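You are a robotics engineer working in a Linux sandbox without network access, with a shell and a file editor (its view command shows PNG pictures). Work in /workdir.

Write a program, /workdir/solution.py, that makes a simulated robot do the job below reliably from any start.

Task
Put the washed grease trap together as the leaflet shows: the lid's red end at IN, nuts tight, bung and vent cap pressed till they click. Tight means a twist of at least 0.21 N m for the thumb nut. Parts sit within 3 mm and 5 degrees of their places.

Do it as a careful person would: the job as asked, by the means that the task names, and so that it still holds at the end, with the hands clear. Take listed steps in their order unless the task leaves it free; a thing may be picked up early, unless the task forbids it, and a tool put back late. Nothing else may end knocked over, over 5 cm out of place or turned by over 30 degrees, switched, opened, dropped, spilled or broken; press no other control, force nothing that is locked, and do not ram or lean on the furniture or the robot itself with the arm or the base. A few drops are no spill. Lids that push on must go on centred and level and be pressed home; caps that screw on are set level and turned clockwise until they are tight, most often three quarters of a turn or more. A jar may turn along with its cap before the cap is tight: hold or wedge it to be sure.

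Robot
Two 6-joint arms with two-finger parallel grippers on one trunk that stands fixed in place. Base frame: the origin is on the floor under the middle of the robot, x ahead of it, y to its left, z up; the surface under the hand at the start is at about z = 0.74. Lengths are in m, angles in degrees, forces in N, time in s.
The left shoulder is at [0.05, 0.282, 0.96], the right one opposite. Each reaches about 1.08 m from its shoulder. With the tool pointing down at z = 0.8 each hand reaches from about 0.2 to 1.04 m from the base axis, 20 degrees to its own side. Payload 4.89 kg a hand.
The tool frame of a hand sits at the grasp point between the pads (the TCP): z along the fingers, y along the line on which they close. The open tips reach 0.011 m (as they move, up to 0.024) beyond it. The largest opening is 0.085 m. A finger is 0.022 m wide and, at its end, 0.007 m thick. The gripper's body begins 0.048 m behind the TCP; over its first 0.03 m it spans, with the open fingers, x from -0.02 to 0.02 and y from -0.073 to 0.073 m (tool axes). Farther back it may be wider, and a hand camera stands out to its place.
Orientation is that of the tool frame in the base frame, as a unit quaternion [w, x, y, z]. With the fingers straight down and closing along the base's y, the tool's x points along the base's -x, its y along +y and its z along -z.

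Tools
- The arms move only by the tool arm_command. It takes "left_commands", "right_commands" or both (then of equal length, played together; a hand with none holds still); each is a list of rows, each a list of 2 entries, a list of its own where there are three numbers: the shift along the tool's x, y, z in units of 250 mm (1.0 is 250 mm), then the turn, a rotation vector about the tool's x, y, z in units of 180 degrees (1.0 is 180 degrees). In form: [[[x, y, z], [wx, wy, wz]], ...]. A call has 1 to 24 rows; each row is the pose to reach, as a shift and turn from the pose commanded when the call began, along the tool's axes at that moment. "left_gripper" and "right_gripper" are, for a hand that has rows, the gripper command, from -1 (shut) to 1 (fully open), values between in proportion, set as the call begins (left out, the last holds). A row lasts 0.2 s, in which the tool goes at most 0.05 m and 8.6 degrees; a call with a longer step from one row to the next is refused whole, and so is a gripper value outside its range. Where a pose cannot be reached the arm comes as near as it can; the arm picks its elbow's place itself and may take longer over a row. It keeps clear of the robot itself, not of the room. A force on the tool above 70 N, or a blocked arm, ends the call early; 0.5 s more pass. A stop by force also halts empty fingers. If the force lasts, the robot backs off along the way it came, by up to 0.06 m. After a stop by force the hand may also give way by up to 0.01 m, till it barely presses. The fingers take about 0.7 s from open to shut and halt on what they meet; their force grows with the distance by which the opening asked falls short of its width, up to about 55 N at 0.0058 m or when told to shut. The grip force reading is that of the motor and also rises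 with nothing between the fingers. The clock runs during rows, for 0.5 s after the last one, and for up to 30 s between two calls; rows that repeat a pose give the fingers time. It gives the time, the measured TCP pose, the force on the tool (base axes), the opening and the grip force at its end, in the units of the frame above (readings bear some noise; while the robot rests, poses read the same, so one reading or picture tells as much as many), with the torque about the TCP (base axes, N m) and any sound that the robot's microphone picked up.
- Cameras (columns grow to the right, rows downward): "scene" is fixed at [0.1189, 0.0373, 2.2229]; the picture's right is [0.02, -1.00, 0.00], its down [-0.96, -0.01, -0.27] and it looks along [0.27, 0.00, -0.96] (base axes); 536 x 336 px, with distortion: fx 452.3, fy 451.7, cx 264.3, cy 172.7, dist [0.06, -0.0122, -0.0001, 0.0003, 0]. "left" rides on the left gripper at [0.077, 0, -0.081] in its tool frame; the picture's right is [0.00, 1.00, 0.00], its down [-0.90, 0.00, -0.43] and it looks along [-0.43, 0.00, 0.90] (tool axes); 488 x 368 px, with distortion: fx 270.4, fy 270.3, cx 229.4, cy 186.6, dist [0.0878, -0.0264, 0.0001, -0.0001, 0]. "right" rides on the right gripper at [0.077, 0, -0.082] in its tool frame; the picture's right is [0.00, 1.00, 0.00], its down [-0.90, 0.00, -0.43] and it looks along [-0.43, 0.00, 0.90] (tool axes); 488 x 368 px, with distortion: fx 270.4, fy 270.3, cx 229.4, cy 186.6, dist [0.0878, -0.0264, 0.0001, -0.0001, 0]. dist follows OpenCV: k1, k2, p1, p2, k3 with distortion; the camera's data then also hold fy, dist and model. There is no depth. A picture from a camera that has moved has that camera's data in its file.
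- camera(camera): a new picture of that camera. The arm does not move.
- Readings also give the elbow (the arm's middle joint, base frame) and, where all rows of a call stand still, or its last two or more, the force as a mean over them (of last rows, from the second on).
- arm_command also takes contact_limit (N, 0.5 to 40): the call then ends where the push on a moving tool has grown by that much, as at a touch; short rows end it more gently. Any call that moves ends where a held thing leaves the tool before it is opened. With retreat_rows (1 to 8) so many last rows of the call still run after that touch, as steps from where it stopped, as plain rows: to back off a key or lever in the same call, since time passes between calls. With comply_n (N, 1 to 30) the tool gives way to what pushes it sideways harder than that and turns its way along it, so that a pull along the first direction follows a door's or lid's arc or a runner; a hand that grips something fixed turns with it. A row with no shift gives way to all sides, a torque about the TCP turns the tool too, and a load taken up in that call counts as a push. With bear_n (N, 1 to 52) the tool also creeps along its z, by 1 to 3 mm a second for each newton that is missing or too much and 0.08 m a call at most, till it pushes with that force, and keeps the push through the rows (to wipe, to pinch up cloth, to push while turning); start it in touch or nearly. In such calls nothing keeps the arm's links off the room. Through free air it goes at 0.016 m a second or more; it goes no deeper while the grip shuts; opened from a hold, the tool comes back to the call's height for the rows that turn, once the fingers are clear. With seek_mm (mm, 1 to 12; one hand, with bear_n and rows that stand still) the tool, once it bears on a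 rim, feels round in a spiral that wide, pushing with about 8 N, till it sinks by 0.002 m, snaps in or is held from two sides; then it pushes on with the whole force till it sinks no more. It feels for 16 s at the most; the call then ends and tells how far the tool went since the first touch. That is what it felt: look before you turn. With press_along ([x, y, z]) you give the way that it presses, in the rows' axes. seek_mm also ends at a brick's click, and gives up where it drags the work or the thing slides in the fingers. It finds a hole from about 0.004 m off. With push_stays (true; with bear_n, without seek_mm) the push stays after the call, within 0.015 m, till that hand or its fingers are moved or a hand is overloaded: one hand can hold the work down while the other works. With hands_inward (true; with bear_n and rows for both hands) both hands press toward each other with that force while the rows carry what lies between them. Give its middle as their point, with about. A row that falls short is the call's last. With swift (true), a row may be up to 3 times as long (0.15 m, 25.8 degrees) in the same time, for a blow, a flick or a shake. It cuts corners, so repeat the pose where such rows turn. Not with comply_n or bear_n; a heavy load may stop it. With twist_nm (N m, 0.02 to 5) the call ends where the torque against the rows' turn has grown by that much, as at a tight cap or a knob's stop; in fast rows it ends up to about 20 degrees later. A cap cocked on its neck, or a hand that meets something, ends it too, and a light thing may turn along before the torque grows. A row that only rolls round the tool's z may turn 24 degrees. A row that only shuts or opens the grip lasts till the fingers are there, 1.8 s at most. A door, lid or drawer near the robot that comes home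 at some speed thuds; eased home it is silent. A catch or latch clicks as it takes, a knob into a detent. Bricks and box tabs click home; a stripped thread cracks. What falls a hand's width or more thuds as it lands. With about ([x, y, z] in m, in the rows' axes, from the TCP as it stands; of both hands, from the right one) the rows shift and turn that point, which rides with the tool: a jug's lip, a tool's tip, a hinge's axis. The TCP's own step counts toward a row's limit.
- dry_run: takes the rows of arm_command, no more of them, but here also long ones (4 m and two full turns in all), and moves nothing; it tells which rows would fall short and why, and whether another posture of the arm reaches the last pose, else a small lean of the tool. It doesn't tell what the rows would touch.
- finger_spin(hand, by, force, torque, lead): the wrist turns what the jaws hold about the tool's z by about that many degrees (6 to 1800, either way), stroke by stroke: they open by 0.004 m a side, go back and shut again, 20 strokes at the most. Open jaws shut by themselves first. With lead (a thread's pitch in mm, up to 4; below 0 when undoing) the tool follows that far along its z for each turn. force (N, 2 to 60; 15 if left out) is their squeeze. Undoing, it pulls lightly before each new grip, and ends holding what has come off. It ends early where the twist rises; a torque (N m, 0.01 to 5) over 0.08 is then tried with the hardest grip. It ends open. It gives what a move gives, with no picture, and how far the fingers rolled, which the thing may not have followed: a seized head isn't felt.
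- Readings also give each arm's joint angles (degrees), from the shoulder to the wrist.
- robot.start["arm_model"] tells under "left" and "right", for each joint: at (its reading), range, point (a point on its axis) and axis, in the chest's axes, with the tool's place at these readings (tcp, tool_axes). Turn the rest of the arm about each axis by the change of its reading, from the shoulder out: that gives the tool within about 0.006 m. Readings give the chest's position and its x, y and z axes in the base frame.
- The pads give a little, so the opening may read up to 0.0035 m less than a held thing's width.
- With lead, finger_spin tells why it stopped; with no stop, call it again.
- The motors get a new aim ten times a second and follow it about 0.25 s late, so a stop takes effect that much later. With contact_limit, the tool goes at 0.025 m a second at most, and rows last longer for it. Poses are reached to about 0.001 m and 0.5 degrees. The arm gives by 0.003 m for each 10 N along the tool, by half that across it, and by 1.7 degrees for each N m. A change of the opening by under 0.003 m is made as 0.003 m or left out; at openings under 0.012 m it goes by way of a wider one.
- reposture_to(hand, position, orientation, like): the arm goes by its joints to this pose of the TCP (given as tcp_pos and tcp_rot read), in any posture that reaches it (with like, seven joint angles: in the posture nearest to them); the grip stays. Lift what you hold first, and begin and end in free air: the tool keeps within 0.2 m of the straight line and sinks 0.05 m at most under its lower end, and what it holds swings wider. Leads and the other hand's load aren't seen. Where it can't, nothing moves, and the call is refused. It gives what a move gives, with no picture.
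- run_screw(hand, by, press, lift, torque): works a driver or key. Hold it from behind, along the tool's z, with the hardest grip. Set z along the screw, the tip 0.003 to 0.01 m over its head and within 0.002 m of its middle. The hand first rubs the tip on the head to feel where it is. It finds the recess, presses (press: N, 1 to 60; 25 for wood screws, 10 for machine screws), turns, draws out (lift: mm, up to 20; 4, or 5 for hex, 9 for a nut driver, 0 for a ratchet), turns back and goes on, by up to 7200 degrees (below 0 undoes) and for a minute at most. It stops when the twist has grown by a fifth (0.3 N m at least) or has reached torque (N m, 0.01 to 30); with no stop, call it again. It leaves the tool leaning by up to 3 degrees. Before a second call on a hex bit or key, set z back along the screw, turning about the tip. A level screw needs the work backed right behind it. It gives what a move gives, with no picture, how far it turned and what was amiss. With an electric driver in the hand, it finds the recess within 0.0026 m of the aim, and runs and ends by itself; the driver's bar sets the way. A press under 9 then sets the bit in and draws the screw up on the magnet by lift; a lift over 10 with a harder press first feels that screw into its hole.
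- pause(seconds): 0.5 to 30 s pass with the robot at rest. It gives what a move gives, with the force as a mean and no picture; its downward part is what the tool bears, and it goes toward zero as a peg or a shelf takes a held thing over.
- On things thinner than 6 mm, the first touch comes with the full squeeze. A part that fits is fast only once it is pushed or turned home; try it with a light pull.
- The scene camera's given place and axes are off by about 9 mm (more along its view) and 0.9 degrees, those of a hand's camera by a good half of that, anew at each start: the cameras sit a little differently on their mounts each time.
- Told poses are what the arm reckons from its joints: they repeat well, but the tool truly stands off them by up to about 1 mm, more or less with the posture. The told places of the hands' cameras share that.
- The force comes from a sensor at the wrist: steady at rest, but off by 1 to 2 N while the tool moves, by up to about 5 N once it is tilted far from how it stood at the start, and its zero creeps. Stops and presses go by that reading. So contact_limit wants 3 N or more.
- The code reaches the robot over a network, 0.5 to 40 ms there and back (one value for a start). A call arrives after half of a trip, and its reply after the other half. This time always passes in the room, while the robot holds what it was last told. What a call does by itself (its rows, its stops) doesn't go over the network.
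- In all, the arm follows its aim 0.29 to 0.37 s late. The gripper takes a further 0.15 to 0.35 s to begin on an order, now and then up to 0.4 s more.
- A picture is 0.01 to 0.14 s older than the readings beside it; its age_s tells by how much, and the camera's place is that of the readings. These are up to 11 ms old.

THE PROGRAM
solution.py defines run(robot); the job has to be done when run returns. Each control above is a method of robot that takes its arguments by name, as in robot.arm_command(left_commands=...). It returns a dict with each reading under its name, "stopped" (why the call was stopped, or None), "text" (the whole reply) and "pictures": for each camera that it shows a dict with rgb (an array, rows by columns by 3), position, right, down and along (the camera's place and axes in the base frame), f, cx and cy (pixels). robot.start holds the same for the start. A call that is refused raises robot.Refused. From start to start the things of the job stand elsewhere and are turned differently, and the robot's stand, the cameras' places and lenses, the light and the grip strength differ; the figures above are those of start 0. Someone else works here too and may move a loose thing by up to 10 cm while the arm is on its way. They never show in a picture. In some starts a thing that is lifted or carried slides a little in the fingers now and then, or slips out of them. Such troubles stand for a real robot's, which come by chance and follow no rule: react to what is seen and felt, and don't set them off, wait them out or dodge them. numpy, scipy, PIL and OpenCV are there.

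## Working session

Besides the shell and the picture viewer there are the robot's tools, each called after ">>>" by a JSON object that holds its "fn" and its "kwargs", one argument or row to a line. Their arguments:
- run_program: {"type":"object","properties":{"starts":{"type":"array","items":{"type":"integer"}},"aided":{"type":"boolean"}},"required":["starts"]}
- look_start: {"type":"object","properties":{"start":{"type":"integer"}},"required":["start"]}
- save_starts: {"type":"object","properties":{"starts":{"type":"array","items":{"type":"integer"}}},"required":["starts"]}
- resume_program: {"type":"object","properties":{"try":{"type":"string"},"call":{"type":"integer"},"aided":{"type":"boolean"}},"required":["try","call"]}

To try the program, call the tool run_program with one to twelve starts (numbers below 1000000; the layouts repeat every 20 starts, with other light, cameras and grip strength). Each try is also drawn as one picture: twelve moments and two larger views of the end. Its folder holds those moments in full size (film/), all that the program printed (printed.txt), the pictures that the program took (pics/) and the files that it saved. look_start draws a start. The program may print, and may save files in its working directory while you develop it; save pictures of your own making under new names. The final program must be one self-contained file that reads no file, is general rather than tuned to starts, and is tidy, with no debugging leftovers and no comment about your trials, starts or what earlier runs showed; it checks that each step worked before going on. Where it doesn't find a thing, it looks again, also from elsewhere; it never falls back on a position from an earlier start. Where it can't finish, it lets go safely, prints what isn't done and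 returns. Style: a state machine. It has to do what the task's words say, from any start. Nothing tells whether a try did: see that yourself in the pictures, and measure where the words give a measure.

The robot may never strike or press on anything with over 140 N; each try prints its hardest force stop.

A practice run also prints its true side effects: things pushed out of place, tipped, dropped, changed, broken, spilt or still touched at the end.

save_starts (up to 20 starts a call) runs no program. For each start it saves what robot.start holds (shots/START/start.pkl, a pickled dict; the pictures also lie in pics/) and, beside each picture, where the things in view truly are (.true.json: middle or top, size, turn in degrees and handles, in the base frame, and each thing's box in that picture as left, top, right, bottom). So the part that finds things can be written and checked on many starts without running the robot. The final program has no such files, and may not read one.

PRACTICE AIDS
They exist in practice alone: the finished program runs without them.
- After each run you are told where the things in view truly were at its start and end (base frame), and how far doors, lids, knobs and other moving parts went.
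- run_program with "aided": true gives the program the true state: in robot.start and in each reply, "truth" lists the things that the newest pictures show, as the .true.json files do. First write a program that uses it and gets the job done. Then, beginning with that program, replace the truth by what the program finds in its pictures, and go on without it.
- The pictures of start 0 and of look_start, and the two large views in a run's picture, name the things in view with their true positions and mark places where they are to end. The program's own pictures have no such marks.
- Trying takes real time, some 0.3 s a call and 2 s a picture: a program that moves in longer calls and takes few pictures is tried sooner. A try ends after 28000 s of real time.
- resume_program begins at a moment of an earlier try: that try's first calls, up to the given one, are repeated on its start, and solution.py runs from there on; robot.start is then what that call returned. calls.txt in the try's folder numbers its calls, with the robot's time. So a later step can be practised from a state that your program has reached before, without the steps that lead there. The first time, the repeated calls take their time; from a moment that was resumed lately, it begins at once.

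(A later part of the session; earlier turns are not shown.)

```bash
cd /workdir && cat src/70_job.py
```

```text
# ---------------------------------------------------------------------------------------------
# The job
# ---------------------------------------------------------------------------------------------

@dataclass(frozen=True)
class Step:
    """One part and its seat. Heights are those of the part's foot in the tank's frame."""
    label: str
    kind: Kind
    seat: tuple
    entry: float                # where a part that is off the mark meets the rim
    inside: float               # once it is this low, it has found its way in
    top: float                  # the height of its top when it is home
    press: float = 0.0          # the most force that it may need to go home
    clicks: bool = False
    press_opening: float = 0.0


STEPS = (
    Step("standpipe on the outlet stub", PIPE, (0.095, 0.0, 0.034), 0.0553, 0.0528, 0.098, 50.0, press_opening=0.029),
    Step("hood on the standpipe", HOOD, (0.095, 0.0, 0.058), 0.098, 0.085, 0.106),
    Step("weir in the middle slot", WEIR, (0.0, 0.0, 0.004), RIM_TOP, 0.11, 0.134),
    Step("baffle in the slot towards OUT", BAFFLE, (0.045, 0.0, 0.004), RIM_TOP, 0.11, 0.134),
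    Step("baffle in the slot towards IN", BAFFLE, (-0.045, 0.0, 0.004), RIM_TOP, 0.11, 0.134),
    Step("basket on its ledges", BASKET, (-0.1005, 0.0, 0.040), RIM_TOP, 0.125, 0.1345),
    Step("lid with its red end at IN", LID, (0.0, 0.0, 0.1405), STUD_TOP, 0.145, 0.1895),
    *(Step(f"thumb nut {n} tight", NUT, (x, y, 0.145), STUD_TOP, 0.1545, 0.161) for n, (x, y) in enumerate(STUDS, 1)),
    Step("bung clicked in", BUNG, (-0.1, 0.0, 0.138), 0.1445, 0.1415, 0.159, 50.0, True, 0.02),
    Step("vent cap clicked on", CAP, (0.1, 0.0, 0.145), 0.161, 0.155, 0.170, 50.0, True),
)
NUT_START, NUT_PITCH_MM, NUT_TORQUE = 0.151, 1.0, 0.3
HEIGHT_TOLERANCE = 0.0027
TRAVEL = 1.0
MOST_SETBACKS = 8
SURVEY_POSTS = {"left": (((0.52, 0.25, 1.33), 0.0), ((0.42, 0.25, 1.36), -15.0)),
                "right": (((0.42, -0.15, 1.36), -15.0), ((0.52, -0.15, 1.33), 0.0))}
SURVEY_SHIFTS = ((0.0, 0.0, 0.0), (-0.03, 0.12, 0.0), (-0.03, -0.12, 0.0), (0.06, 0.0, -0.03))
PROBE_PATTERN = [np.zeros(3)] + [radius * rot("z", angle)[:, 0] for radius, angles in (
    (0.0014, (0, 180, 90, 270)), (0.0028, (0, 180, 45, 225, 135, 315, 90, 270)), (0.0045, (0, 180))) for angle in angles]


class State(enum.Enum):
    FIND_TANK = enum.auto()
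    NEXT_STEP = enum.auto()
    SURVEY = enum.auto()
    APPROACH = enum.auto()
    GRIP = enum.auto()
    CARRY = enum.auto()
    INSERT = enum.auto()
    TIGHTEN = enum.auto()
    CHECK = enum.auto()
    RECOVER = enum.auto()
    PUT_BACK = enum.auto()
    WITHDRAW = enum.auto()
    END = enum.auto()


class Job:
    """The state machine. Each state is the method of the same name and returns the next state."""

    def __init__(self, robot):
        chest = Frame(robot.start["chest position"], np.array(robot.start["chest axes"]).T)
        self.robot = robot
        self.arms = [Arm(robot, hand, chest) for hand in HANDS]
        self.tank = None            # the tank, once it is found
        self.loose = []             # the parts that wait on the table, as last seen
        self.todo = list(STEPS)
        self.thing = None           # the part in work
        self.plan = None
        self.held = None            # its frame in the tool's, while it is in the hand
        self.taken_at = None        # the tool frame at which it was picked up
        self.clicked = False
        self.setbacks = 0
        self.surveys = 0
        self.failed_state = None

    def run(self):
        state = State.FIND_TANK
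        while state is not State.END:
            try:
                state = getattr(self, state.name.lower())()
            except (Setback, self.robot.Refused) as setback:
                print(f"{self.step.label if self.todo else 'at the end'}: {setback}")
                state = self.after_setback(state, setback)
        for step in self.todo:
            print(f"not done: {step.label}")
        if not self.todo:
            print("the grease trap is put together")

    def after_setback(self, state, setback):
        self.setbacks += 1
        if isinstance(setback, Dropped):
            self.held = None
        if state is State.WITHDRAW:
            return State.END
        if state not in (State.RECOVER, State.PUT_BACK):
            self.failed_state = state
        return State.RECOVER if self.setbacks <= MOST_SETBACKS + 2 else State.WITHDRAW

    @property
    def step(self):
        return self.todo[0]

    @property
    def seat(self):
        return self.tank.frame @ Frame(self.step.seat)

    @property
    def lid_is_on(self):
        return all(step.kind is not LID for step in self.todo)

    def obstacles(self, but=None):
        return [self.tank] + [thing for thing in self.loose if thing is not but]

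    def use(self, arm):
        """Makes this the working arm; the other one waits out of the way."""
        for other in self.arms:
            if other is not arm:
                self.park(other)
        self.arm = arm
        return arm

    @staticmethod
    def park(arm):
        if np.linalg.norm(arm.tool.p - PARKING[arm.name].p) > 0.02:
            arm.rise(TRAVEL + 0.05)
            arm.move(PARKING[arm.name])

    def travel(self, goal, height=TRAVEL, opening=None):
        """Takes the empty working hand over everything on the table to a pose."""
        self.arm.rise(height)
        self.arm.reach(goal.at_height(max(height, goal.p[2])), goal, opening=opening)

    def look_from(self, tool):
        self.travel(tool, TRAVEL + 0.05, FULL_OPEN)
        return self.arm.look()

    def survey_views(self, arm):
        """Wide pictures of this arm's half of the table, from another spot each time round."""
        self.use(arm)
        views = []
        for post, pitch in SURVEY_POSTS[arm.name]:
            tool = tool_at(np.add(post, SURVEY_SHIFTS[self.surveys % len(SURVEY_SHIFTS)]), 0.0, pitch)
            views.append(self.look_from(tool @ Frame(-CAMERA_IN_TOOL.p)))
        return views

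    # -- finding things ---------------------------------------------------------------------------

    def find_tank(self):
        """Finds the tank and, from its rim, how each hand's camera sits on its mount."""
        views = []
        for arm in self.arms:
            arm.mount[:] = 0.0
            wide = self.survey_views(arm)
            if not views:
                places = Search(wide, pixel=0.004).places(TANK, 0.6, 1)
                if not places:
                    self.surveys += 1
                    raise Setback("the tank is not in sight")
                frame = places[0][1]
            frame, close = self.calibrate(arm, frame, wide)
            views += wide + close
        self.tank = Thing(TANK, frame)
        self.take_stock(views)
        return State.NEXT_STEP

    def calibrate(self, arm, frame, wide):
        tools = [arm.viewpoint(frame((0.0, 0.0, RIM_TOP)), 0.265, yaw, -5.0) for yaw in (-75.0, 0.0, 75.0)]
        close = [self.look_from(tool) for tool in tools if tool]
        slack, mount_slack = leeway(0.01, 0.01, yaw=2.0), leeway(0.006, 0.006, 0.01, 0.7, 0.7, 0.7)
        frame = fit(close + wide, gasket_outline, frame, slack, (14, 10, 7, 5, 3), mount_slack).frame
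        ways = [frame @ Frame.upright((0.0, 0.0, 0.0), turn) for turn in (0.0, 180.0)]
        stubs = [fit(close, stub_outline, way, leeway(0.002, 0.002), (4, 3, 2)).score for way in ways]
        frame = ways[int(np.argmax(stubs))]
        frame = fit(close + wide, empty_tank_outline, frame, slack, (4, 3, 2, 2), mount_slack).frame
        agreement = [fit([view], gasket_outline, frame, leeway(1e-4, 1e-4), (2,)).score for view in close]
        if len(close) < 2 or min(agreement) < 0.6 or max(stubs) < min(stubs) + 0.25:
            self.surveys += 1
            raise Setback("the pictures of the tank do not agree")
        return frame, close

    def still_needed(self, kind):
        return sum(step.kind is kind for step in self.todo)

    def take_stock(self, views):
        """Replaces the list of loose parts by what these views show."""
        for view in views:
            view.hide(self.tank.frame(box_corners((-0.155, 0.155), (-0.103, 0.103), (0.135, 0.15))))
            view.hide(self.tank.frame(box_corners((-0.14, 0.14), (-0.085, 0.085), (0.0, 0.14))))
        search = Search(views)
        self.loose = []
        for kind in (LID, BASKET, RACK, BUNG, HOOD, PIPE, NUT, CAP):
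            found = []
            for score, frame in search.places(kind, 0.25, 8 if not kind.period else 2, turn=5.0):
                if self.tank.covers(frame.p, 0.01) or any(thing.covers(frame.p) for thing in self.loose):
                    continue
                if kind.outline:
                    fits = sorted((settle_on([view], kind, frame, (4, 3, 2)) for view in views),
                                  key=lambda result: result.score * (result.count > 30))
                    score, frame = score * np.mean([result.score for result in fits[-2:]]), fits[-1].frame
                found.append((score, frame))
            found.sort(key=lambda candidate: -candidate[0])
            wanted = 1 if kind is RACK else self.still_needed(kind)
            self.loose += [Thing(kind, frame) for score, frame in found[:wanted] if score > 0.3]
        if self.still_needed(BAFFLE):
            self.find_plates()

    def find_plates(self):
        """Looks at the rack from two sides, so that the weir's low shoulders tell it from the baffles."""
        rack = next((thing for thing in self.loose if thing.kind is RACK), None)
        if rack is None:
            return
        target = rack.frame((0.0, 0.0, 0.11))
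        arm = self.use(min(self.arms, key=lambda arm: np.linalg.norm(target - arm.chain.base) - 0.15 * (arm is self.arm)))
        swing = 15.0 * (self.surveys % 3 - 1) if self.surveys else 0.0
        tools = [arm.viewpoint(target, 0.27, yaw + swing) for yaw in (-50.0, 50.0)]
        views = [self.look_from(tool) for tool in tools if tool]
        search = Search(views, target[:2] + [[-0.16], [0.16]], 0.0015)
        for kind in (BAFFLE, WEIR):
            fits = [settle_on(views, kind, frame, (4, 3, 2)) for _, frame in search.places(kind, 0.6, 4, turn=1.5)]
            fits.sort(key=lambda result: -result.score)
            self.loose += [Thing(kind, result.frame) for result in fits[:self.still_needed(kind)] if result.score > 0.7]

    def survey(self):
        """Looks over the whole table again."""
        self.surveys += 1
        arms = sorted(self.arms, key=lambda arm: arm is not self.arm)
        views = [view for arm in arms for view in self.survey_views(arm)]
        self.follow_tank(views)
        self.take_stock(views)
        if not any(thing.kind is self.step.kind for thing in self.loose):
            raise Setback(f"the {self.step.kind.name} is not in sight")
        return State.APPROACH

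    def follow_tank(self, views):
        """Measures the tank, or the lid on it, anew; where it has been moved it is searched for."""
        kind, lift = (LID, 0.1405) if self.lid_is_on else (TANK, 0.0)
        last = self.tank.frame.raised(lift)
        result = settle_on(views, kind, last)
        if result.score < 0.5:
            places = Search(views, last.p[:2] + [[-0.35], [0.35]], 0.004).places(kind, 0.4, 1, last.p[2])
            for _, frame in places:
                turn = 180.0 if kind is TANK and abs(wrap(frame.yaw - last.yaw)) > 90.0 else 0.0
                result = settle_on(views, kind, frame @ Frame.upright((0.0, 0.0, 0.0), turn))
        if result.score < 0.5:
            raise Setback("the tank is not where it was")
        self.tank.frame = result.frame.raised(-lift)

    # -- taking a part ----------------------------------------------------------------------------

    def next_step(self):
        self.setbacks, self.clicked, self.thing = 0, False, None
        return State.APPROACH if self.todo else State.WITHDRAW

    def choose(self):
        """Picks the part, the hand and the grip for this step."""
        options = [(plan, thing) for thing in self.loose if thing.kind is self.step.kind
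                   for plan in plans(self.arms, thing, self.seat, self.obstacles(thing))]
        if not options:
            raise Setback("neither hand can take it there")
        options.sort(key=lambda option: option[0].cost + 3.0 * (option[0].arm is not self.arm))
        self.plan, self.thing = options[0]

    def approach(self):
        kind = self.step.kind
        if not any(thing.kind is kind for thing in self.loose):
            return State.SURVEY
        self.choose()
        arm = self.use(self.plan.arm)
        if kind is LID:
            self.travel(tool_at(self.seat.p, self.plan.release.yaw + self.plan.yaw - self.thing.frame.yaw)
                        .at_height(carry_height(LID)), opening=FULL_OPEN)
            self.follow_tank([arm.look()])
        self.travel(grip_on(self.thing, self.plan.yaw, self.plan.pitch).raised(HOVER), opening=kind.opening)
        self.refind(arm.look())
        return State.GRIP

    def refind(self, view):
        """Measures the part from near, and turns the planned grip with it."""
        result = settle_on([view], self.thing.kind, self.thing.frame, (12, 8, 5, 3, 2))
        if result.score < 0.55:
            raise Setback(f"the {self.thing.kind.name} is not where it was")
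        self.plan.yaw += wrap(result.frame.yaw - self.thing.frame.yaw)
        self.thing.frame = result.frame

    def grip(self):
        arm, kind = self.arm, self.step.kind
        tool = grip_on(self.thing, self.plan.yaw, self.plan.pitch)
        arm.reach(tool.raised(kind.size[2] - kind.grip_height + 0.034), within=0.001)
        if arm.feel_down(tool.p[2], 5.0) and arm.feel_down(tool.p[2], 5.0):
            raise Setback("the fingers met something on their way to it")
        arm.reach(tool)
        self.check_between_fingers()
        arm.set_fingers(0.0)
        if abs(arm.width - kind.grip_width) > 0.003:
            raise Setback("the fingers did not close on it")
        self.taken_at = arm.measured
        yaw = self.plan.yaw - (kind.grip_turn + 180.0 * round((self.plan.yaw - self.thing.frame.yaw - kind.grip_turn) / 180.0)
                               if kind.period else 0.0)
        self.held = arm.measured.inv() @ Frame.upright(self.thing.frame.p, yaw)
        self.held.p[1] = 0.0
        self.loose.remove(self.thing)
        return State.CARRY

    def check_between_fingers(self):
        result = settle_on([self.arm.look()], self.thing.kind, self.thing.frame, (8, 5, 3, 3))
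        if result.score < 0.3:
            raise Setback(f"the {self.thing.kind.name} is not between the fingers")

    # -- setting it in ----------------------------------------------------------------------------

    def release_tool(self):
        """The tool frame that brings the part, as it is held, to its seat."""
        return self.tank.frame @ self.release_in_tank @ self.held.inv()

    def carry(self):
        arm, kind = self.arm, self.step.kind
        self.release_in_tank = Frame(self.step.seat, rot("z", self.plan.release.yaw - self.tank.frame.yaw))
        if kind.period:
            self.release_in_tank.R = rot("z", 180.0 * round(self.release_in_tank.yaw / 180.0))
        height = carry_height(kind)
        arm.rise(height, step=0.015)
        above = self.release_tool().at_height(height)
        ways = [Frame(above.p, arm.tool.R), above] if kind is LID else [above]
        arm.reach(*ways, step=0.03, turn=6.0)
        view = arm.look()
        self.measure_hold(view)
        if kind is not LID:
            view.hide(Thing(kind, view.tool @ self.held).corners())
            self.follow_tank([view])
        return State.INSERT

    def measure_hold(self, view):
        """Measures where the part sits in the hand, in case it has slid."""
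        kind = self.step.kind
        if abs(self.arm.width - kind.grip_width) > 0.003:
            raise Dropped("it is no longer in the fingers")
        slack = {WEIR: leeway(0.001, 0.003), BAFFLE: leeway(0.001, 0.003),
                 BASKET: leeway(0.001, 0.003, 0.004, 1.0, 0.5, 0.5),
                 LID: leeway(0.003, 0.001, 0.004, 0.5, 1.0, 0.5)}.get(kind, leeway(0.003, 0.001, 0.004))
        result = fit([view], kind.outline, view.tool @ self.held, slack, (14, 9, 6, 4, 3, 2))
        if result.score > 0.5:
            self.held = view.tool.inv() @ result.frame

    def insert(self):
        arm, step = self.arm, self.step
        home = self.release_tool()

        def tool_z(foot):
            return home.p[2] + foot - step.seat[2]

        def foot():
            return arm.measured.p[2] - home.p[2] + step.seat[2]

        slides = step.kind in (WEIR, BAFFLE, BASKET)
        shift = np.zeros(3)
        for attempt in range(1, len(PROBE_PATTERN) + 1):
            aim = home.shifted(shift)
            arm.reach(aim.at_height(tool_z(step.entry + (0.012 if attempt == 1 or slides else 0.006))), within=0.0005)
            free = arm.load
            if arm.feel_down(tool_z(step.inside - 0.003), 4.0) and foot() > step.inside:
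                arm.bear(4.0 if slides else 8.0)
            if foot() < step.inside:
                break
            if slides:
                torque = (arm.load - free)[1]
                shift = shift - 0.0012 * unit(np.cross(UP, torque))
            elif attempt < len(PROBE_PATTERN):
                shift = rot("z", tool_angles(home)[0]) @ PROBE_PATTERN[attempt]
            arm.move(arm.tool.raised(0.005))
        else:
            raise Setback("it does not go in")
        bottom = NUT_START if step.kind is NUT else step.seat[2]
        for _ in range(6):
            arm.feel_down(tool_z(bottom - 0.012), 7.0)
            if foot() < bottom + 0.011 or step.kind in (PIPE, CAP):
                break
            ease = 0.0003 * (arm.load - free)[0] * (1.0, 1.0, 0.0)
            if step.kind is BASKET:
                ease = ease - 0.001 * self.tank.frame.R[:, 0]
            arm.move(arm.tool.shifted(ease + 0.003 * UP))
        else:
            raise Setback("it sticks on its way down")
        arm.sounds = ""
        if step.press and abs(self.plan.pitch) < 5.0:
            arm.bear(20.0, 8)
        self.let_go()
        return State.TIGHTEN if step.kind is NUT else State.CHECK

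    def let_go(self):
        self.arm.set_fingers(self.step.kind.release_opening)
        self.held = None
        self.arm.move(self.arm.tool.raised(0.04), step=0.02)

    def come_over(self, arm, tool, opening):
        """Brings the fingers to just over a pose at the tank, by the short way if they are near."""
        hover = tool.raised(0.035)
        if arm is self.arm and np.linalg.norm((arm.tool.p - tool.p)[:2]) < 0.03 \
                and abs(wrap(tool_angles(arm.tool)[0] - tool_angles(tool)[0])) < 20.0:
            arm.rise(hover.p[2])
            arm.reach(hover, opening=opening)
        else:
            self.use(arm)
            self.travel(hover, opening=opening)

    def near_arms(self):
        return sorted(self.arms, key=lambda arm: arm is not self.arm)

    def tighten(self):
        """Grips the nut upright on its stud and turns it down until the twist rises."""
        nut = self.seat.at_height(TABLE + NUT_START)
        arm, tool = touch_plan(self.near_arms(), NUT, nut((0.0, 0.0, NUT.grip_height)), NUT.opening,
                               np.arange(0.0, 360.0, 15.0), self.obstacles(), (0.0,), lambda *_: np.zeros(3))
        self.come_over(arm, tool, NUT.opening)
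        result = fit([arm.look()], nut_outline, nut, leeway(0.002, 0.002, 0.002))
        if result.score < 0.5:
            raise Dropped("the nut is not on its stud")
        tool = Frame(result.frame((0.0, 0.0, NUT.grip_height)), tool.R)
        arm.reach(tool.raised(0.016), within=0.0007)
        arm.feel_down(tool.p[2], 6.0)
        for _ in range(4):
            stop = arm.spin(1080.0, NUT_TORQUE, NUT_PITCH_MM)
            if stop:
                break
        arm.set_fingers(NUT.opening)
        arm.move(arm.tool.raised(0.03))
        if "rose to the torque" not in (stop or ""):
            raise Setback(f"the nut did not come tight ({stop})")
        return State.CHECK

    def check(self):
        """Feels for the part's top with the finger tips, and presses a push fit home."""
        step = self.step
        top = self.seat.at_height(TABLE + step.top)
        yaws = self.tank.frame.yaw + step.kind.grip_turn + np.arange(0.0, 360.0, 180.0 if step.kind.period else 15.0)
        arm, tool = touch_plan(self.near_arms(), step.kind, top.p, step.press_opening, yaws, self.obstacles())
        self.clicked = self.clicked or "snap" in self.arm.sounds
        self.come_over(arm, tool, step.press_opening)
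        arm.sounds = ""
        if not arm.feel_down(tool.p[2] - 0.006, 4.0):
            raise Dropped(f"the {step.kind.name} is not at its seat")
        if step.press and not self.clicked:
            for force in (25.0, 38.0, step.press):
                arm.bear(force, 8)
                self.clicked = "snap" in arm.sounds
                if self.clicked or not step.clicks and arm.measured.p[2] - tool.p[2] < 0.0005:
                    break
        else:
            arm.bear(5.0, 4)
        excess = arm.measured.p[2] - tool.p[2]
        arm.move(arm.tool.raised(0.03))
        if abs(excess) > HEIGHT_TOLERANCE:
            raise Setback(f"it stands {1000.0 * excess:.0f} mm over its seat")
        if step.clicks and not self.clicked:
            raise Setback("it has not clicked")
        print(f"done: {step.label}")
        self.todo.pop(0)
        return State.NEXT_STEP

    # -- setbacks and the end ---------------------------------------------------------------------

    def recover(self):
        if self.held is not None:
            return State.CARRY if self.setbacks % 3 and self.setbacks < MOST_SETBACKS else State.PUT_BACK
        if self.failed_state is State.GRIP:
            self.arm.set_fingers(self.step.kind.opening)
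        self.arm.rise(TRAVEL, step=0.025)
        if self.setbacks >= MOST_SETBACKS:
            return State.WITHDRAW
        return State.FIND_TANK if self.tank is None else State.SURVEY

    def put_back(self):
        """Sets the held part down where it was taken from."""
        arm, height = self.arm, carry_height(self.step.kind)
        arm.rise(height, step=0.015)
        arm.reach(Frame(arm.tool.p, self.taken_at.R), self.taken_at.at_height(height), self.taken_at.raised(0.045),
                  within=0.0007, step=0.03)
        for _ in range(2):
            arm.feel_down(self.taken_at.p[2] - 0.005, 5.0)
        self.let_go()
        return State.RECOVER

    def withdraw(self):
        for arm in self.arms:
            self.park(arm)
        return State.END


def run(robot):
    Job(robot).run()
```

```bash
cd /workdir && cat dev/h_log.py dev/skip.py && cat dev/common.py && sed -n 100,260p runs/011_start0/log.txt | cut -c1-220
```

```text
# ---- development logging ----
import pickle, time as _time, traceback
np.set_printoptions(precision=1,suppress=True,linewidth=170)
SKIP=globals().get('SKIP',())
class Spy:
    def __init__(s,r): s.r=r; s.start=r.start; s.Refused=r.Refused; s.t=0; s.truth=[]; s.pics=[]
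    def __getattr__(s,n):
        f=getattr(s.r,n)
        def call(**k):
            o=f(**k); s.t=o.get('t',s.t)
            if n=='camera': s.truth=o.get('truth',[])
            return o
        return call
LOG=[]
def log(*a): LOG.append(f'[{SPY.t:.0f}] '+' '.join(str(x) for x in a))
_print=print
def print(*a):
    log('##',*a)
    if not a[0].startswith('done'): _print(f'[{SPY.t:.0f}]',*a)
TN={TANK:'grease trap tank',PIPE:'standpipe',HOOD:'pipe hood',WEIR:'weir plate',BAFFLE:'baffle plate',BASKET:'scrap basket',LID:'grease trap lid',NUT:'thumb nut',BUNG:'inspection bung',CAP:'vent cap'}
_fit=fit
def fit(views,shape,frame,freedom,*a,**k):
    r=_fit(views,shape,frame,freedom,*a,**k)
    if JOB.verbose:
        kind=next((q for q in TN if q.outline is shape),None); e=''
        c=[t for t in SPY.truth if kind and t['name']==TN[kind]]
        if c:
            m=r.frame((0,0,kind.size[2]/2)); t=min(c,key=lambda t:np.linalg.norm(m-t['centre']))
            e=f"err {views[0].tool.R.T@(m-t['centre'])*1e3}"+(f" {wrap(2*(r.frame.yaw-t['yaw']))/2:.1f}" if kind.period else '')+(f" tilt {t['tilt']}" if t['tilt'] else '')
        log(f'   fit {shape.__name__[:-8]} {r.score:.2f}/{r.count} d={frame.local(r.frame.p)*1e3} {wrap(r.frame.yaw-frame.yaw):.1f}',e)
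        views[0].fits=getattr(views[0],'fits',[])+[(shape.__name__,r.frame.p,r.frame.R)]
    return r
def _wrap(cls,name,after=None,before=None):
    f=getattr(cls,name)
    def g(s,*a,**k):
        if before: before(s,*a,**k)
        o=f(s,*a,**k)
        if after: after(s,o,*a,**k)
        return o
    setattr(cls,name,g)
def where(a):
    return f"{(JOB.tank.frame.local(a.measured.p)*1e3)} F={a.load[0]@JOB.tank.frame.R} T={a.load[1]@JOB.tank.frame.R*100}"
_wrap(Arm,'feel_down',lambda s,o,z,l:log('   feel',o,where(s)))
_wrap(Arm,'bear',lambda s,o,f,*a:log('   bear',f,where(s),s.reading.get('heard','')))
_wrap(Arm,'spin',lambda s,o,*a:log('   spin',s.reading.get('fingers rolled'),o,where(s)))
_wrap(Arm,'reach',lambda s,o,*g,**k:log('   reached',(s.measured.p-g[-1].p)*1e3) if k.get('within',1)<.0006 else None)
def _look(s,o):
    o.state=JOB.now; o.hand=s.name; o.t=SPY.t; o.truth=SPY.truth; SPY.pics.append(o)
_wrap(Arm,'look',_look)
def _state(n):
    def b(s): s.now=n; s.verbose=n not in('find_tank','survey'); log(n,s.step.label if s.todo and n=='approach' else '')
    return b
for _s in State:
    if _s is not State.END: _wrap(Job,_s.name.lower(),before=_state(_s.name.lower()))
_wrap(Job,'choose',lambda s,o:log('   plan',s.plan.arm.name,f'yaw {s.plan.yaw:.0f} pitch {s.plan.pitch} cost {s.plan.cost:.0f}'))
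_wrap(Job,'take_stock',lambda s,o,v:log('   stock',[(t.kind.name[:5],*np.round(t.frame.p[:2]*1e3).astype(int).tolist()) for t in s.loose]))
_wrap(Job,'calibrate',lambda s,o,a,*r:log('   mount',a.mount*([1e3]*3+[57.3]*3),o[0].p*1e3,round(o[0].yaw,1)))
def run(robot):
    global SPY,JOB
    SPY=Spy(robot); JOB=Job(SPY); JOB.verbose=False; JOB.now=''
    JOB.todo=[s for s in JOB.todo if not any(k in s.label for k in SKIP)]
    try: JOB.run()
    except Exception: _print(traceback.format_exc()[-900:])
    finally:
        open('log.txt','w').write('\n'.join(LOG)+'\n')
        out=[]
        for v in SPY.pics:
            d=dict(vars(v)); d['light']=(255*d['light']**(1/GAMMA)+.5).astype(np.uint8)
            for k in('told','tool'): d[k]=(d[k].p,d[k].R)
            out.append(d)
        pickle.dump(out,open('views.pkl','wb'))
SKIP=('nut 3','nut 4')
import sys,glob,pickle
sys.path.insert(0,'/workdir/dev')
from core import *
def datasets(only=None):
    for f in sorted(glob.glob('/workdir/runs/00[45]_*/data.pkl')):
        s=int(f.split('start')[1].split('/')[0])
        if only and s not in only: continue
        yield s,pickle.load(open(f,'rb'))
def meas(e):
    w,x,y,z=e['rot']; return Frame(e['tcp'],Rotation.from_quat([x,y,z,w]).as_matrix())
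def told_mount(D,h):
    ms=[meas(e).inv()@View.told_place(e['pic']) for e in D['data'] if e['hand']==h]
    return Frame(np.mean([m.p for m in ms],0),Rotation.from_matrix([m.R for m in ms]).mean().as_matrix()),ms
def views(D,mounts,tag,hand=None):
    out=[]
    for e in D['data']:
        if (e['tag']==tag or e['tag'].startswith(tag+'#')) and hand in(None,e['hand']):
            tm=D.setdefault('tm'+e['hand'],None) or told_mount(D,e['hand'])[0]; D['tm'+e['hand']]=tm
            v=View(e['pic'],mounts[e['hand']],View.told_place(e['pic'])@tm.inv(),e['width']); v.e=e; out.append(v)
    return out
def true(D,name,k=0):
    t=D['truth'][name][k]; return Frame.upright(t['centre'][:2]+[TABLE],t['yaw'])
def draw(v,items,sc=2,crop=None,showmask=True):
    im=cv2.resize(np.clip(255*v.light**0.38,0,255).astype(np.uint8),None,fx=sc,fy=sc,interpolation=cv2.INTER_CUBIC)
    if showmask:
        c,_=cv2.findContours(cv2.resize(v.free,None,fx=sc,fy=sc,interpolation=0),cv2.RETR_LIST,1); cv2.drawContours(im,c,-1,(255,0,255),1)
    allp=[]
    for shape,frame in items:
        m=match(v,shape,frame,2); uv=v.project(frame(m.points)); ok=(abs(m.misses(frame))<1)&(m.weights>0.3); allp.append(uv)
        for p,o in zip(uv,ok): cv2.circle(im,tuple(np.round(((p+.5)*sc-.5)*16).astype(int)),14,(0,255,0) if o else (255,0,0),-1,cv2.LINE_AA,4)
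    if crop:
        P=np.vstack(allp); c=((P.min(0)+P.max(0))/2*sc) if len(P) else np.array(im.shape[1::-1])/2
        im=cv2.getRectSubPix(im,crop,tuple(map(float,np.round(c))))
    return im[::-1,::-1].copy()
def sheet(ims,cols,out='/workdir/dev/a.png'):
    ims=list(ims)
    while len(ims)%cols: ims.append(ims[0]*0)
    cv2.imwrite(out,np.vstack([np.hstack(ims[k:k+cols]) for k in range(0,len(ims),cols)])[...,::-1])
np.set_printoptions(precision=2,suppress=True,linewidth=170)
[267]    bear 4.0 [-44.3   2.2 261.4] F=[-0.2  0.7  2.4] T=[-39.6  -0.4  -1. ] 
[273]    reached [-0.6  0.8  0.2]
[275]    feel True [-45.9   2.4 261.7] F=[-0.4 -0.1 -2. ] T=[-4.9 -5.3 -1. ]
[276]    bear 4.0 [-45.8   2.9 261.5] F=[-0.1  1.2  2.1] T=[-22.4  -0.3   0. ] 
[282]    reached [-0.3  0.3  0.2]
[285]    feel False [-45.7   5.1 230.1] F=[ 0.   0.2 -1.8] T=[-2.3 -1.6  0. ]
[289]    feel True [-45.8   2.9 150.1] F=[ 0.5 -4.2 -3. ] T=[-1.6  2.3 -6. ]
[292]    feel True [-45.6   3.  141.9] F=[-0.4 -1.6 -2.8] T=[-2.6 -3.6 -1. ]
[294]    feel True [-45.4   3.  126.7] F=[ 0.3 -0.9 -1.3] T=[17.6  2.1 -1. ]
[297] check 
[301]    feel True [-44.8   0.5 158. ] F=[-0.   0.3  1.1] T=[ 0.8 -1.2 -1. ]
[303]    bear 5.0 [-44.9   0.4 157.9] F=[-0.2 -0.5  4.1] T=[ 2.3 -4.4 -1. ] 
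[304] ## done: baffle in the slot towards IN
[304] next_step 
[304] approach basket on its ledges
[304]    plan left yaw 367 pitch 0.0 cost 14
[314]    fit basket 0.92/114 d=[1.3 0.7 0. ] 0.3 err [-0.3  0.1 -0.5] 0.5
[314] grip 
[319]    feel False [255.6   2.4  94.9] F=[1.3 0.2 0.5] T=[-2.3 16.6  0. ]
[320]    fit basket 0.66/96 d=[ 0.1 -0.3  0. ] -0.1 err [-0.5  0.2 -0.5] 0.4
[321] carry 
[328]    fit basket 0.74/62 d=[ 0.2 -0.5 -0.9] 0.1 err [-0.2  0.4  0.6] -0.1
[328]    fit gasket 0.95/61 d=[-1.3 -1.3  0. ] -0.2 err [0.1 0.3 0. ] -0.6
[328] insert 
[334]    reached [-0.4  0.1 -0.9]
[335]    feel True [-101.1   -0.   236.5] F=[ 0.7  0.6 -1.3] T=[-9.9  7.7  0. ]
[337]    bear 4.0 [-101.1   -0.   236.2] F=[ 0.3 -0.6  2.5] T=[23.1 23.5  4. ] 
[342]    reached [ 0.1  0.2 -0.1]
[343]    feel True [-100.    -0.5  237.1] F=[ 0.4  0.1 -1.2] T=[5.1 6.3 0. ]
[345]    bear 4.0 [-99.9  -1.3 236.4] F=[ 1.3 -0.6  2.4] T=[19.7 21.1  0. ] 
[351]    reached [-0.3 -0.1  0.6]
[352]    feel True [-99.1  -2.3 235.9] F=[ 0.5  1.2 -1.7] T=[-17.1   6.9  -1. ]
[354]    bear 4.0 [-99.1  -2.2 235.1] F=[0.9 0.8 2.9] T=[-42.3   1.9  -2. ] 
[360]    reached [ 0.  -0.2 -0.4]
[362]    feel True [-99.3  -1.3 234.8] F=[ 0.8  0.7 -2.2] T=[-11.  13.   0.]
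[363]    bear 4.0 [-99.5  -1.3 234.3] F=[1.6 0.9 1.7] T=[-33.6  29.9   0. ] 
[369]    reached [ 0.2 -0.1 -0.3]
[371]    feel True [-99.   -0.8 233.7] F=[ 0.9  0.9 -1.4] T=[-12.5  10.2   0. ]
[372]    bear 4.0 [-99.1  -0.4 232.9] F=[0.2 1.4 2.5] T=[-30.9  -3.    0. ] 
[377]    reached [-0.1  0.1 -0.4]
[379]    feel False [-99.5   1.2 217.6] F=[ 0.9  0.7 -1.7] T=[-6.3 11.2  1. ]
[383]    feel True [-99.    2.1 135. ] F=[ 0.6  0.5 -1.3] T=[-5.9  7.1 -1. ]
[386] check 
[390]    feel True [-100.7   -0.3  158.2] F=[0.3 0.2 1.6] T=[1.8 4.8 2. ]
[392]    bear 5.0 [-100.7   -0.4  158.1] F=[ 0.2 -0.1  3.4] T=[0.8 4.9 3. ] 
[393] ## done: basket on its ledges
[393] next_step 
[393] approach lid with its red end at IN
[393]    plan left yaw 345 pitch 0.0 cost 10
[398]    fit gasket 0.96/122 d=[0.5 0.9 0. ] 0.0 err [ 0.3 -0.8  0. ] -0.6
[404]    fit lid 0.86/90 d=[ 3.2 -0.5  0. ] -0.1 err [ 0.5  0.2 -0.5] -0.1
[404] grip 
[407]    feel False [-347.5    4.5   46.9] F=[ 0.  -0.5  0.3] T=[ 6.9 -1.1  1. ]
[409]    fit lid 0.63/51 d=[ 2.2 -0.2  0. ] 0.1 err [ 2.7  0.4 -0.5] -0.1
[411] carry 
[424]    fit lid 0.76/54 d=[2.4 0.1 0.4] -0.2 err [ 1.8 -0.9 -0.9] -0.1
[424] insert 
[427]    reached [-0.2  0.1  0.1]
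[428]    feel True [ -2.7   0.4 204. ] F=[ 0.3  1.2 -5.7] T=[-14.5   4.4  -2. ]
[430]    bear 8.0 [ -1.9   0.5 194.5] F=[ 1.5  0.1 -4.8] T=[-3.   6.6  5. ] 
[436]    reached [-0.1 -0.3  0. ]
[437]    feel True [ -3.   -0.2 203.9] F=[ 0.4 -0.2 -3.4] T=[ 17.4 -11.    5. ]
[439]    bear 8.0 [ -3.7  -0.2 203.7] F=[-0.7 -1.1  3.6] T=[  9.4 -16.8   1. ] 
[444]    reached [0.2 0.2 0.1]
[447]    feel False [ -1.1   0.2 188.2] F=[ 1.2  0.2 -3.3] T=[-20.3  42.9   2. ]
[448]    feel True [ -0.6   0.2 188. ] F=[ 1.2  0.3 -3.8] T=[-0.7 26.5  0. ]
[450] check 
[460]    feel True [ -0.4   0.1 213.1] F=[0.7 0.8 1.2] T=[-13.2  12.3   2. ]
[462]    bear 5.0 [ -0.4   0.  213.1] F=[0.3 0.4 4.6] T=[-17.1  13.    1. ] 
[462] ## done: lid with its red end at IN
[462] next_step 
[462] approach thumb nut 1 tight
[462]    plan left yaw 345 pitch 0.0 cost 7
[471]    fit nut 0.70/56 d=[-0.4 -0.6  0. ] 0.0 err [-0.1 -0.1  0. ]
[471] grip 
[476]    feel False [-136.7 -221.3   27.3] F=[0.5 0.5 1.3] T=[-8.2  5.4  1. ]
[478]    fit nut 0.96/56 d=[0.3 0.  0. ] 0.0 err [-0.4 -0.   0. ]
[480] carry 
[487]    fit nut 0.98/42 d=[0.  0.1 0.4] 0.0 err [ 0.5 -0.5 -0.4]
[487]    fit lid 0.88/34 d=[-1.2  0.9  0. ] -0.0 err [1.1 0.7 0. ] -0.6
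[487] insert 
[492]    reached [-0.6  0.1 -0.2]
[494]    feel True [109.4  93.3 183.5] F=[ 2.9 -0.7 -1.4] T=[-4.8  1.8 -1. ]
[495]    bear 8.0 [109.5  93.5 178.1] F=[ 3.1 -0.6  7.4] T=[-27.3  -5.6  -1. ] 
[496]    feel True [109.5  93.5 178. ] F=[ 1.2 -0.4  0.6] T=[-2.   0.3 -2. ]
[499] tighten 
[503]    fit nut 0.91/56 d=[ 0.1 -0.8  0.6] 0.0 err [ 0.8  0.6 -0.6]
[510]    feel False [110.5  93.3 179.1] F=[0.9 0.9 0.8] T=[-10.2  11.8   1. ]
[577]    spin 1060.0 None [109.9  93.9 177.4] F=[0.5 0.9 0.5] T=[-11.5   3.9   1. ]
[644]    spin 900.0 None [110.   93.4 175.6] F=[0.4 1.2 0.2] T=[-19.4   5.2  -1. ]
[680]    spin 201.0 the twist at the wrist rose to the torque asked for [109.9  93.4 175.2] F=[0.9 1.5 0.6] T=[-18.4  11.2  -1. ]
[682] check 
[682] ## thumb nut 1 tight: neither hand can come down on it
[682] recover 
[686] survey 
[700]    stock [('rack', 694, -248), ('bung', 424, -10), ('thumb', 446, 276), ('thumb', 409, 97), ('vent ', 408, -76)]
[700] approach thumb nut 1 tight
[700]    plan right yaw 45 pitch 0.0 cost 9
[708]    fit nut 0.71/56 d=[ 1.3 -1.8  0. ] 0.0 err [-0.3 -1.4 -0. ]
[708] grip 
[714]    feel False [   1.  -206.8   26.9] F=[-0.2 -0.5 -0.2] T=[ 6.4 -4.1  1. ]
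[715]    fit nut 0.98/56 d=[-0.1 -0.1  0. ] 0.0 err [-0.1 -1.4 -0. ]
[716] carry 
[723]    fit nut 0.95/43 d=[ 0.1 -0.9  0.4] 0.0 err [ 1.2 -1.3 -0.2] tilt 1
[723]    fit lid 0.80/74 d=[-0.3 -0.7  0. ] -0.1 err [-0.2 -0.7 -0. ] -0.3
[723] insert 
[726]    reached [ 0.2 -0.1  0.3]
[727]    feel True [110.5  93.6 187.9] F=[0.  0.  0.5] T=[-1.   0.2  0. ]
[729]    bear 8.0 [110.5  93.6 187.9] F=[ 0.7 -1.7  7.6] T=[4.1 0.3 1. ] 
[734]    reached [0.6 0.3 0.1]
[736]    feel True [109.   94.  187.6] F=[-0.2 -0.5  0.6] T=[ 7.6 -3.3  0. ]
[737]    bear 8.0 [109.   93.9 187.6] F=[ 1.  -2.   7.2] T=[4.3 1.3 1. ] 
[743]    reached [0.4 0.5 0.7]
[744]    feel True [111.4  93.5 187.5] F=[-0.2 -0.2  0.5] T=[ 4.6 -2.8  1. ]
[746]    bear 8.0 [111.3  93.3 187.5] F=[0.1 1.5 7.6] T=[-2.7 -9.7  1. ] 
[752]    reached [-0.4 -0.3 -0.1]
[753]    feel True [111.   92.4 187.4] F=[-0.2 -0.2  0. ] T=[ 6.9 -1.2  1. ]
[755]    bear 8.0 [110.9  92.3 187.4] F=[ 0.3 -1.3  7.3] T=[-4.8 -4.3  0. ] 
[761]    reached [0.5 0.1 0.4]
[762]    feel True [110.5  95.6 187.2] F=[-0.2 -0.6  0.9] T=[ 7.7 -2.3 -1. ]
[764]    bear 8.0 [110.5  95.6 187.2] F=[ 1.  -1.8  7.7] T=[ 0.2  1.  -1. ] 
[770]    reached [-0.  -0.5 -0.6]
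[771]    feel True [108.3  93.2 187.2] F=[-0.1  0.5  0.2] T=[-3.5 -2.5  0. ]
[772]    bear 8.0 [108.3  93.2 187.2] F=[ 0.7 -0.9  7.5] T=[-8.4 -1.6 -1. ] 
[778]    reached [ 0.2 -0.8  0.2]
[780]    feel True [114.2  93.1 187.2] F=[-0.2  0.3  0.3] T=[-1.7 -3.8  0. ]
[781]    bear 8.0 [114.2  93.1 187.2] F=[ 0.5 -1.1  7.7] T=[-6.3 -1.   2. ] 
[787]    reached [-0.6  0.3 -0. ]
[788]    feel True [108.2  90.8 187. ] F=[ 0.2 -0.   0.7] T=[1.7 3.8 1. ]
[790]    bear 8.0 [108.2  90.8 187. ] F=[ 0.6 -1.1  7.6] T=[-3.5 -2.5  1. ] 
[796]    reached [0.4 0.1 0.4]
[797]    feel True [112.1  95.1 187.1] F=[-0.  -0.1  0.7] T=[ 1.8 -1.3  0. ]
[799]    bear 8.0 [112.1  95.  187.1] F=[ 0.9 -2.   7.4] T=[-1.5 -2.8  0. ] 
[805]    reached [-0.6  0.4  0.2]
[806]    feel True [112.1  90.8 187. ] F=[ 0.3 -1.   1.4] T=[10.7  3.3  1. ]
[807]    bear 8.0 [112.1  90.8 187. ] F=[ 0.8 -1.7  7.6] T=[4.1 0.3 1. ] 
[813]    reached [-0.6  0.6  0.1]
[814]    feel True [108.2  94.9 186.7] F=[0.2 0.1 1.4] T=[1.5 2.8 2. ]
[816]    bear 8.0 [108.2  94.8 186.6] F=[ 1.1 -1.8  7.2] T=[0.3 2.  1. ] 
[821]    reached [0.4 0.1 0.3]
[822]    feel True [110.5  90.7 186.8] F=[0.1 0.3 0.5] T=[-5.3 -1.1  0. ]
[824]    bear 8.0 [110.5  90.7 186.8] F=[ 0.8 -1.4  7.5] T=[ 0.8 -1.2  1. ] 
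[830]    reached [-0.2  0.1 -0.3]
[831]    feel True [110.3  95.8 186.8] F=[-0.4 -0.3  0.4] T=[ 6.1 -6.1  1. ]
[832]    bear 8.0 [110.3  95.7 186.8] F=[ 0.6 -1.9  7.4] T=[ 0.7 -2.1  1. ] 
[838]    reached [ 0.7  0.5 -0. ]
[840]    feel True [105.8  94.2 186.6] F=[-0.3 -0.   0.1] T=[ 5.6 -3.   0. ]
[841]    bear 8.0 [105.8  94.2 186.6] F=[ 0.4 -1.1  7.3] T=[-5.9 -5.1  0. ] 
[847]    reached [ 0.2  0.2 -0.1]
[848]    feel True [114.8  93.6 186.6] F=[ 0.3 -0.6  1.1] T=[4.  5.4 1. ]
[850]    bear 8.0 [114.8  93.5 186.5] F=[ 0.5 -1.7  7.9] T=[ 3.4 -3.6 -1. ] 
[851] ## thumb nut 1 tight: it does not go in
[851] recover 
[851] carry 
[855]    fit nut 0.98/41 d=[ 0.1 -0.1  1.1] 0.0 err [ 0.7 -0.5 -0.7]
[855]    fit lid 0.75/76 d=[ 0.3 -0.3  0. ] -0.1 err [ 0.2 -0.4 -0. ] -0.4
[855] insert 
[860]    reached [-0.6 -0.   0.5]
[861]    feel True [110.5  92.5 186.6] F=[ 0.2 -0.   1.3] T=[3.1 0.5 0. ]
[863]    bear 8.0 [110.5  92.5 186.6] F=[ 0.8 -0.8  8.5] T=[-8.4 -1.6  0. ] 
[869]    reached [-0.2 -0.6 -0.3]
```

```bash
cd /workdir && ls runs/011_start0 runs/011_start0/film; cat runs/011_start0/printed.txt | head -40
```

```text
runs/011_start0:
calls.txt
film
film.png
log.txt
pics
printed.txt
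solution.py
views.pkl

runs/011_start0/film:
00_0s.png
01_58s.png
02_93s.png
03_151s.png
04_240s.png
05_369s.png
06_577s.png
07_837s.png
08_1031s.png
09_1267s.png
10_1480s.png
11_1768s.png
[682] thumb nut 1 tight: neither hand can come down on it
[851] thumb nut 1 tight: it does not go in
[985] thumb nut 1 tight: it does not go in
[1168] thumb nut 1 tight: it does not go in
[1303] thumb nut 1 tight: it does not go in
[1432] thumb nut 1 tight: it does not go in
[1616] thumb nut 1 tight: it does not go in
[1746] thumb nut 1 tight: it does not go in
[1768] not done: thumb nut 1 tight
[1768] not done: thumb nut 2 tight
[1768] not done: bung clicked in
[1768] not done: vent cap clicked on
```

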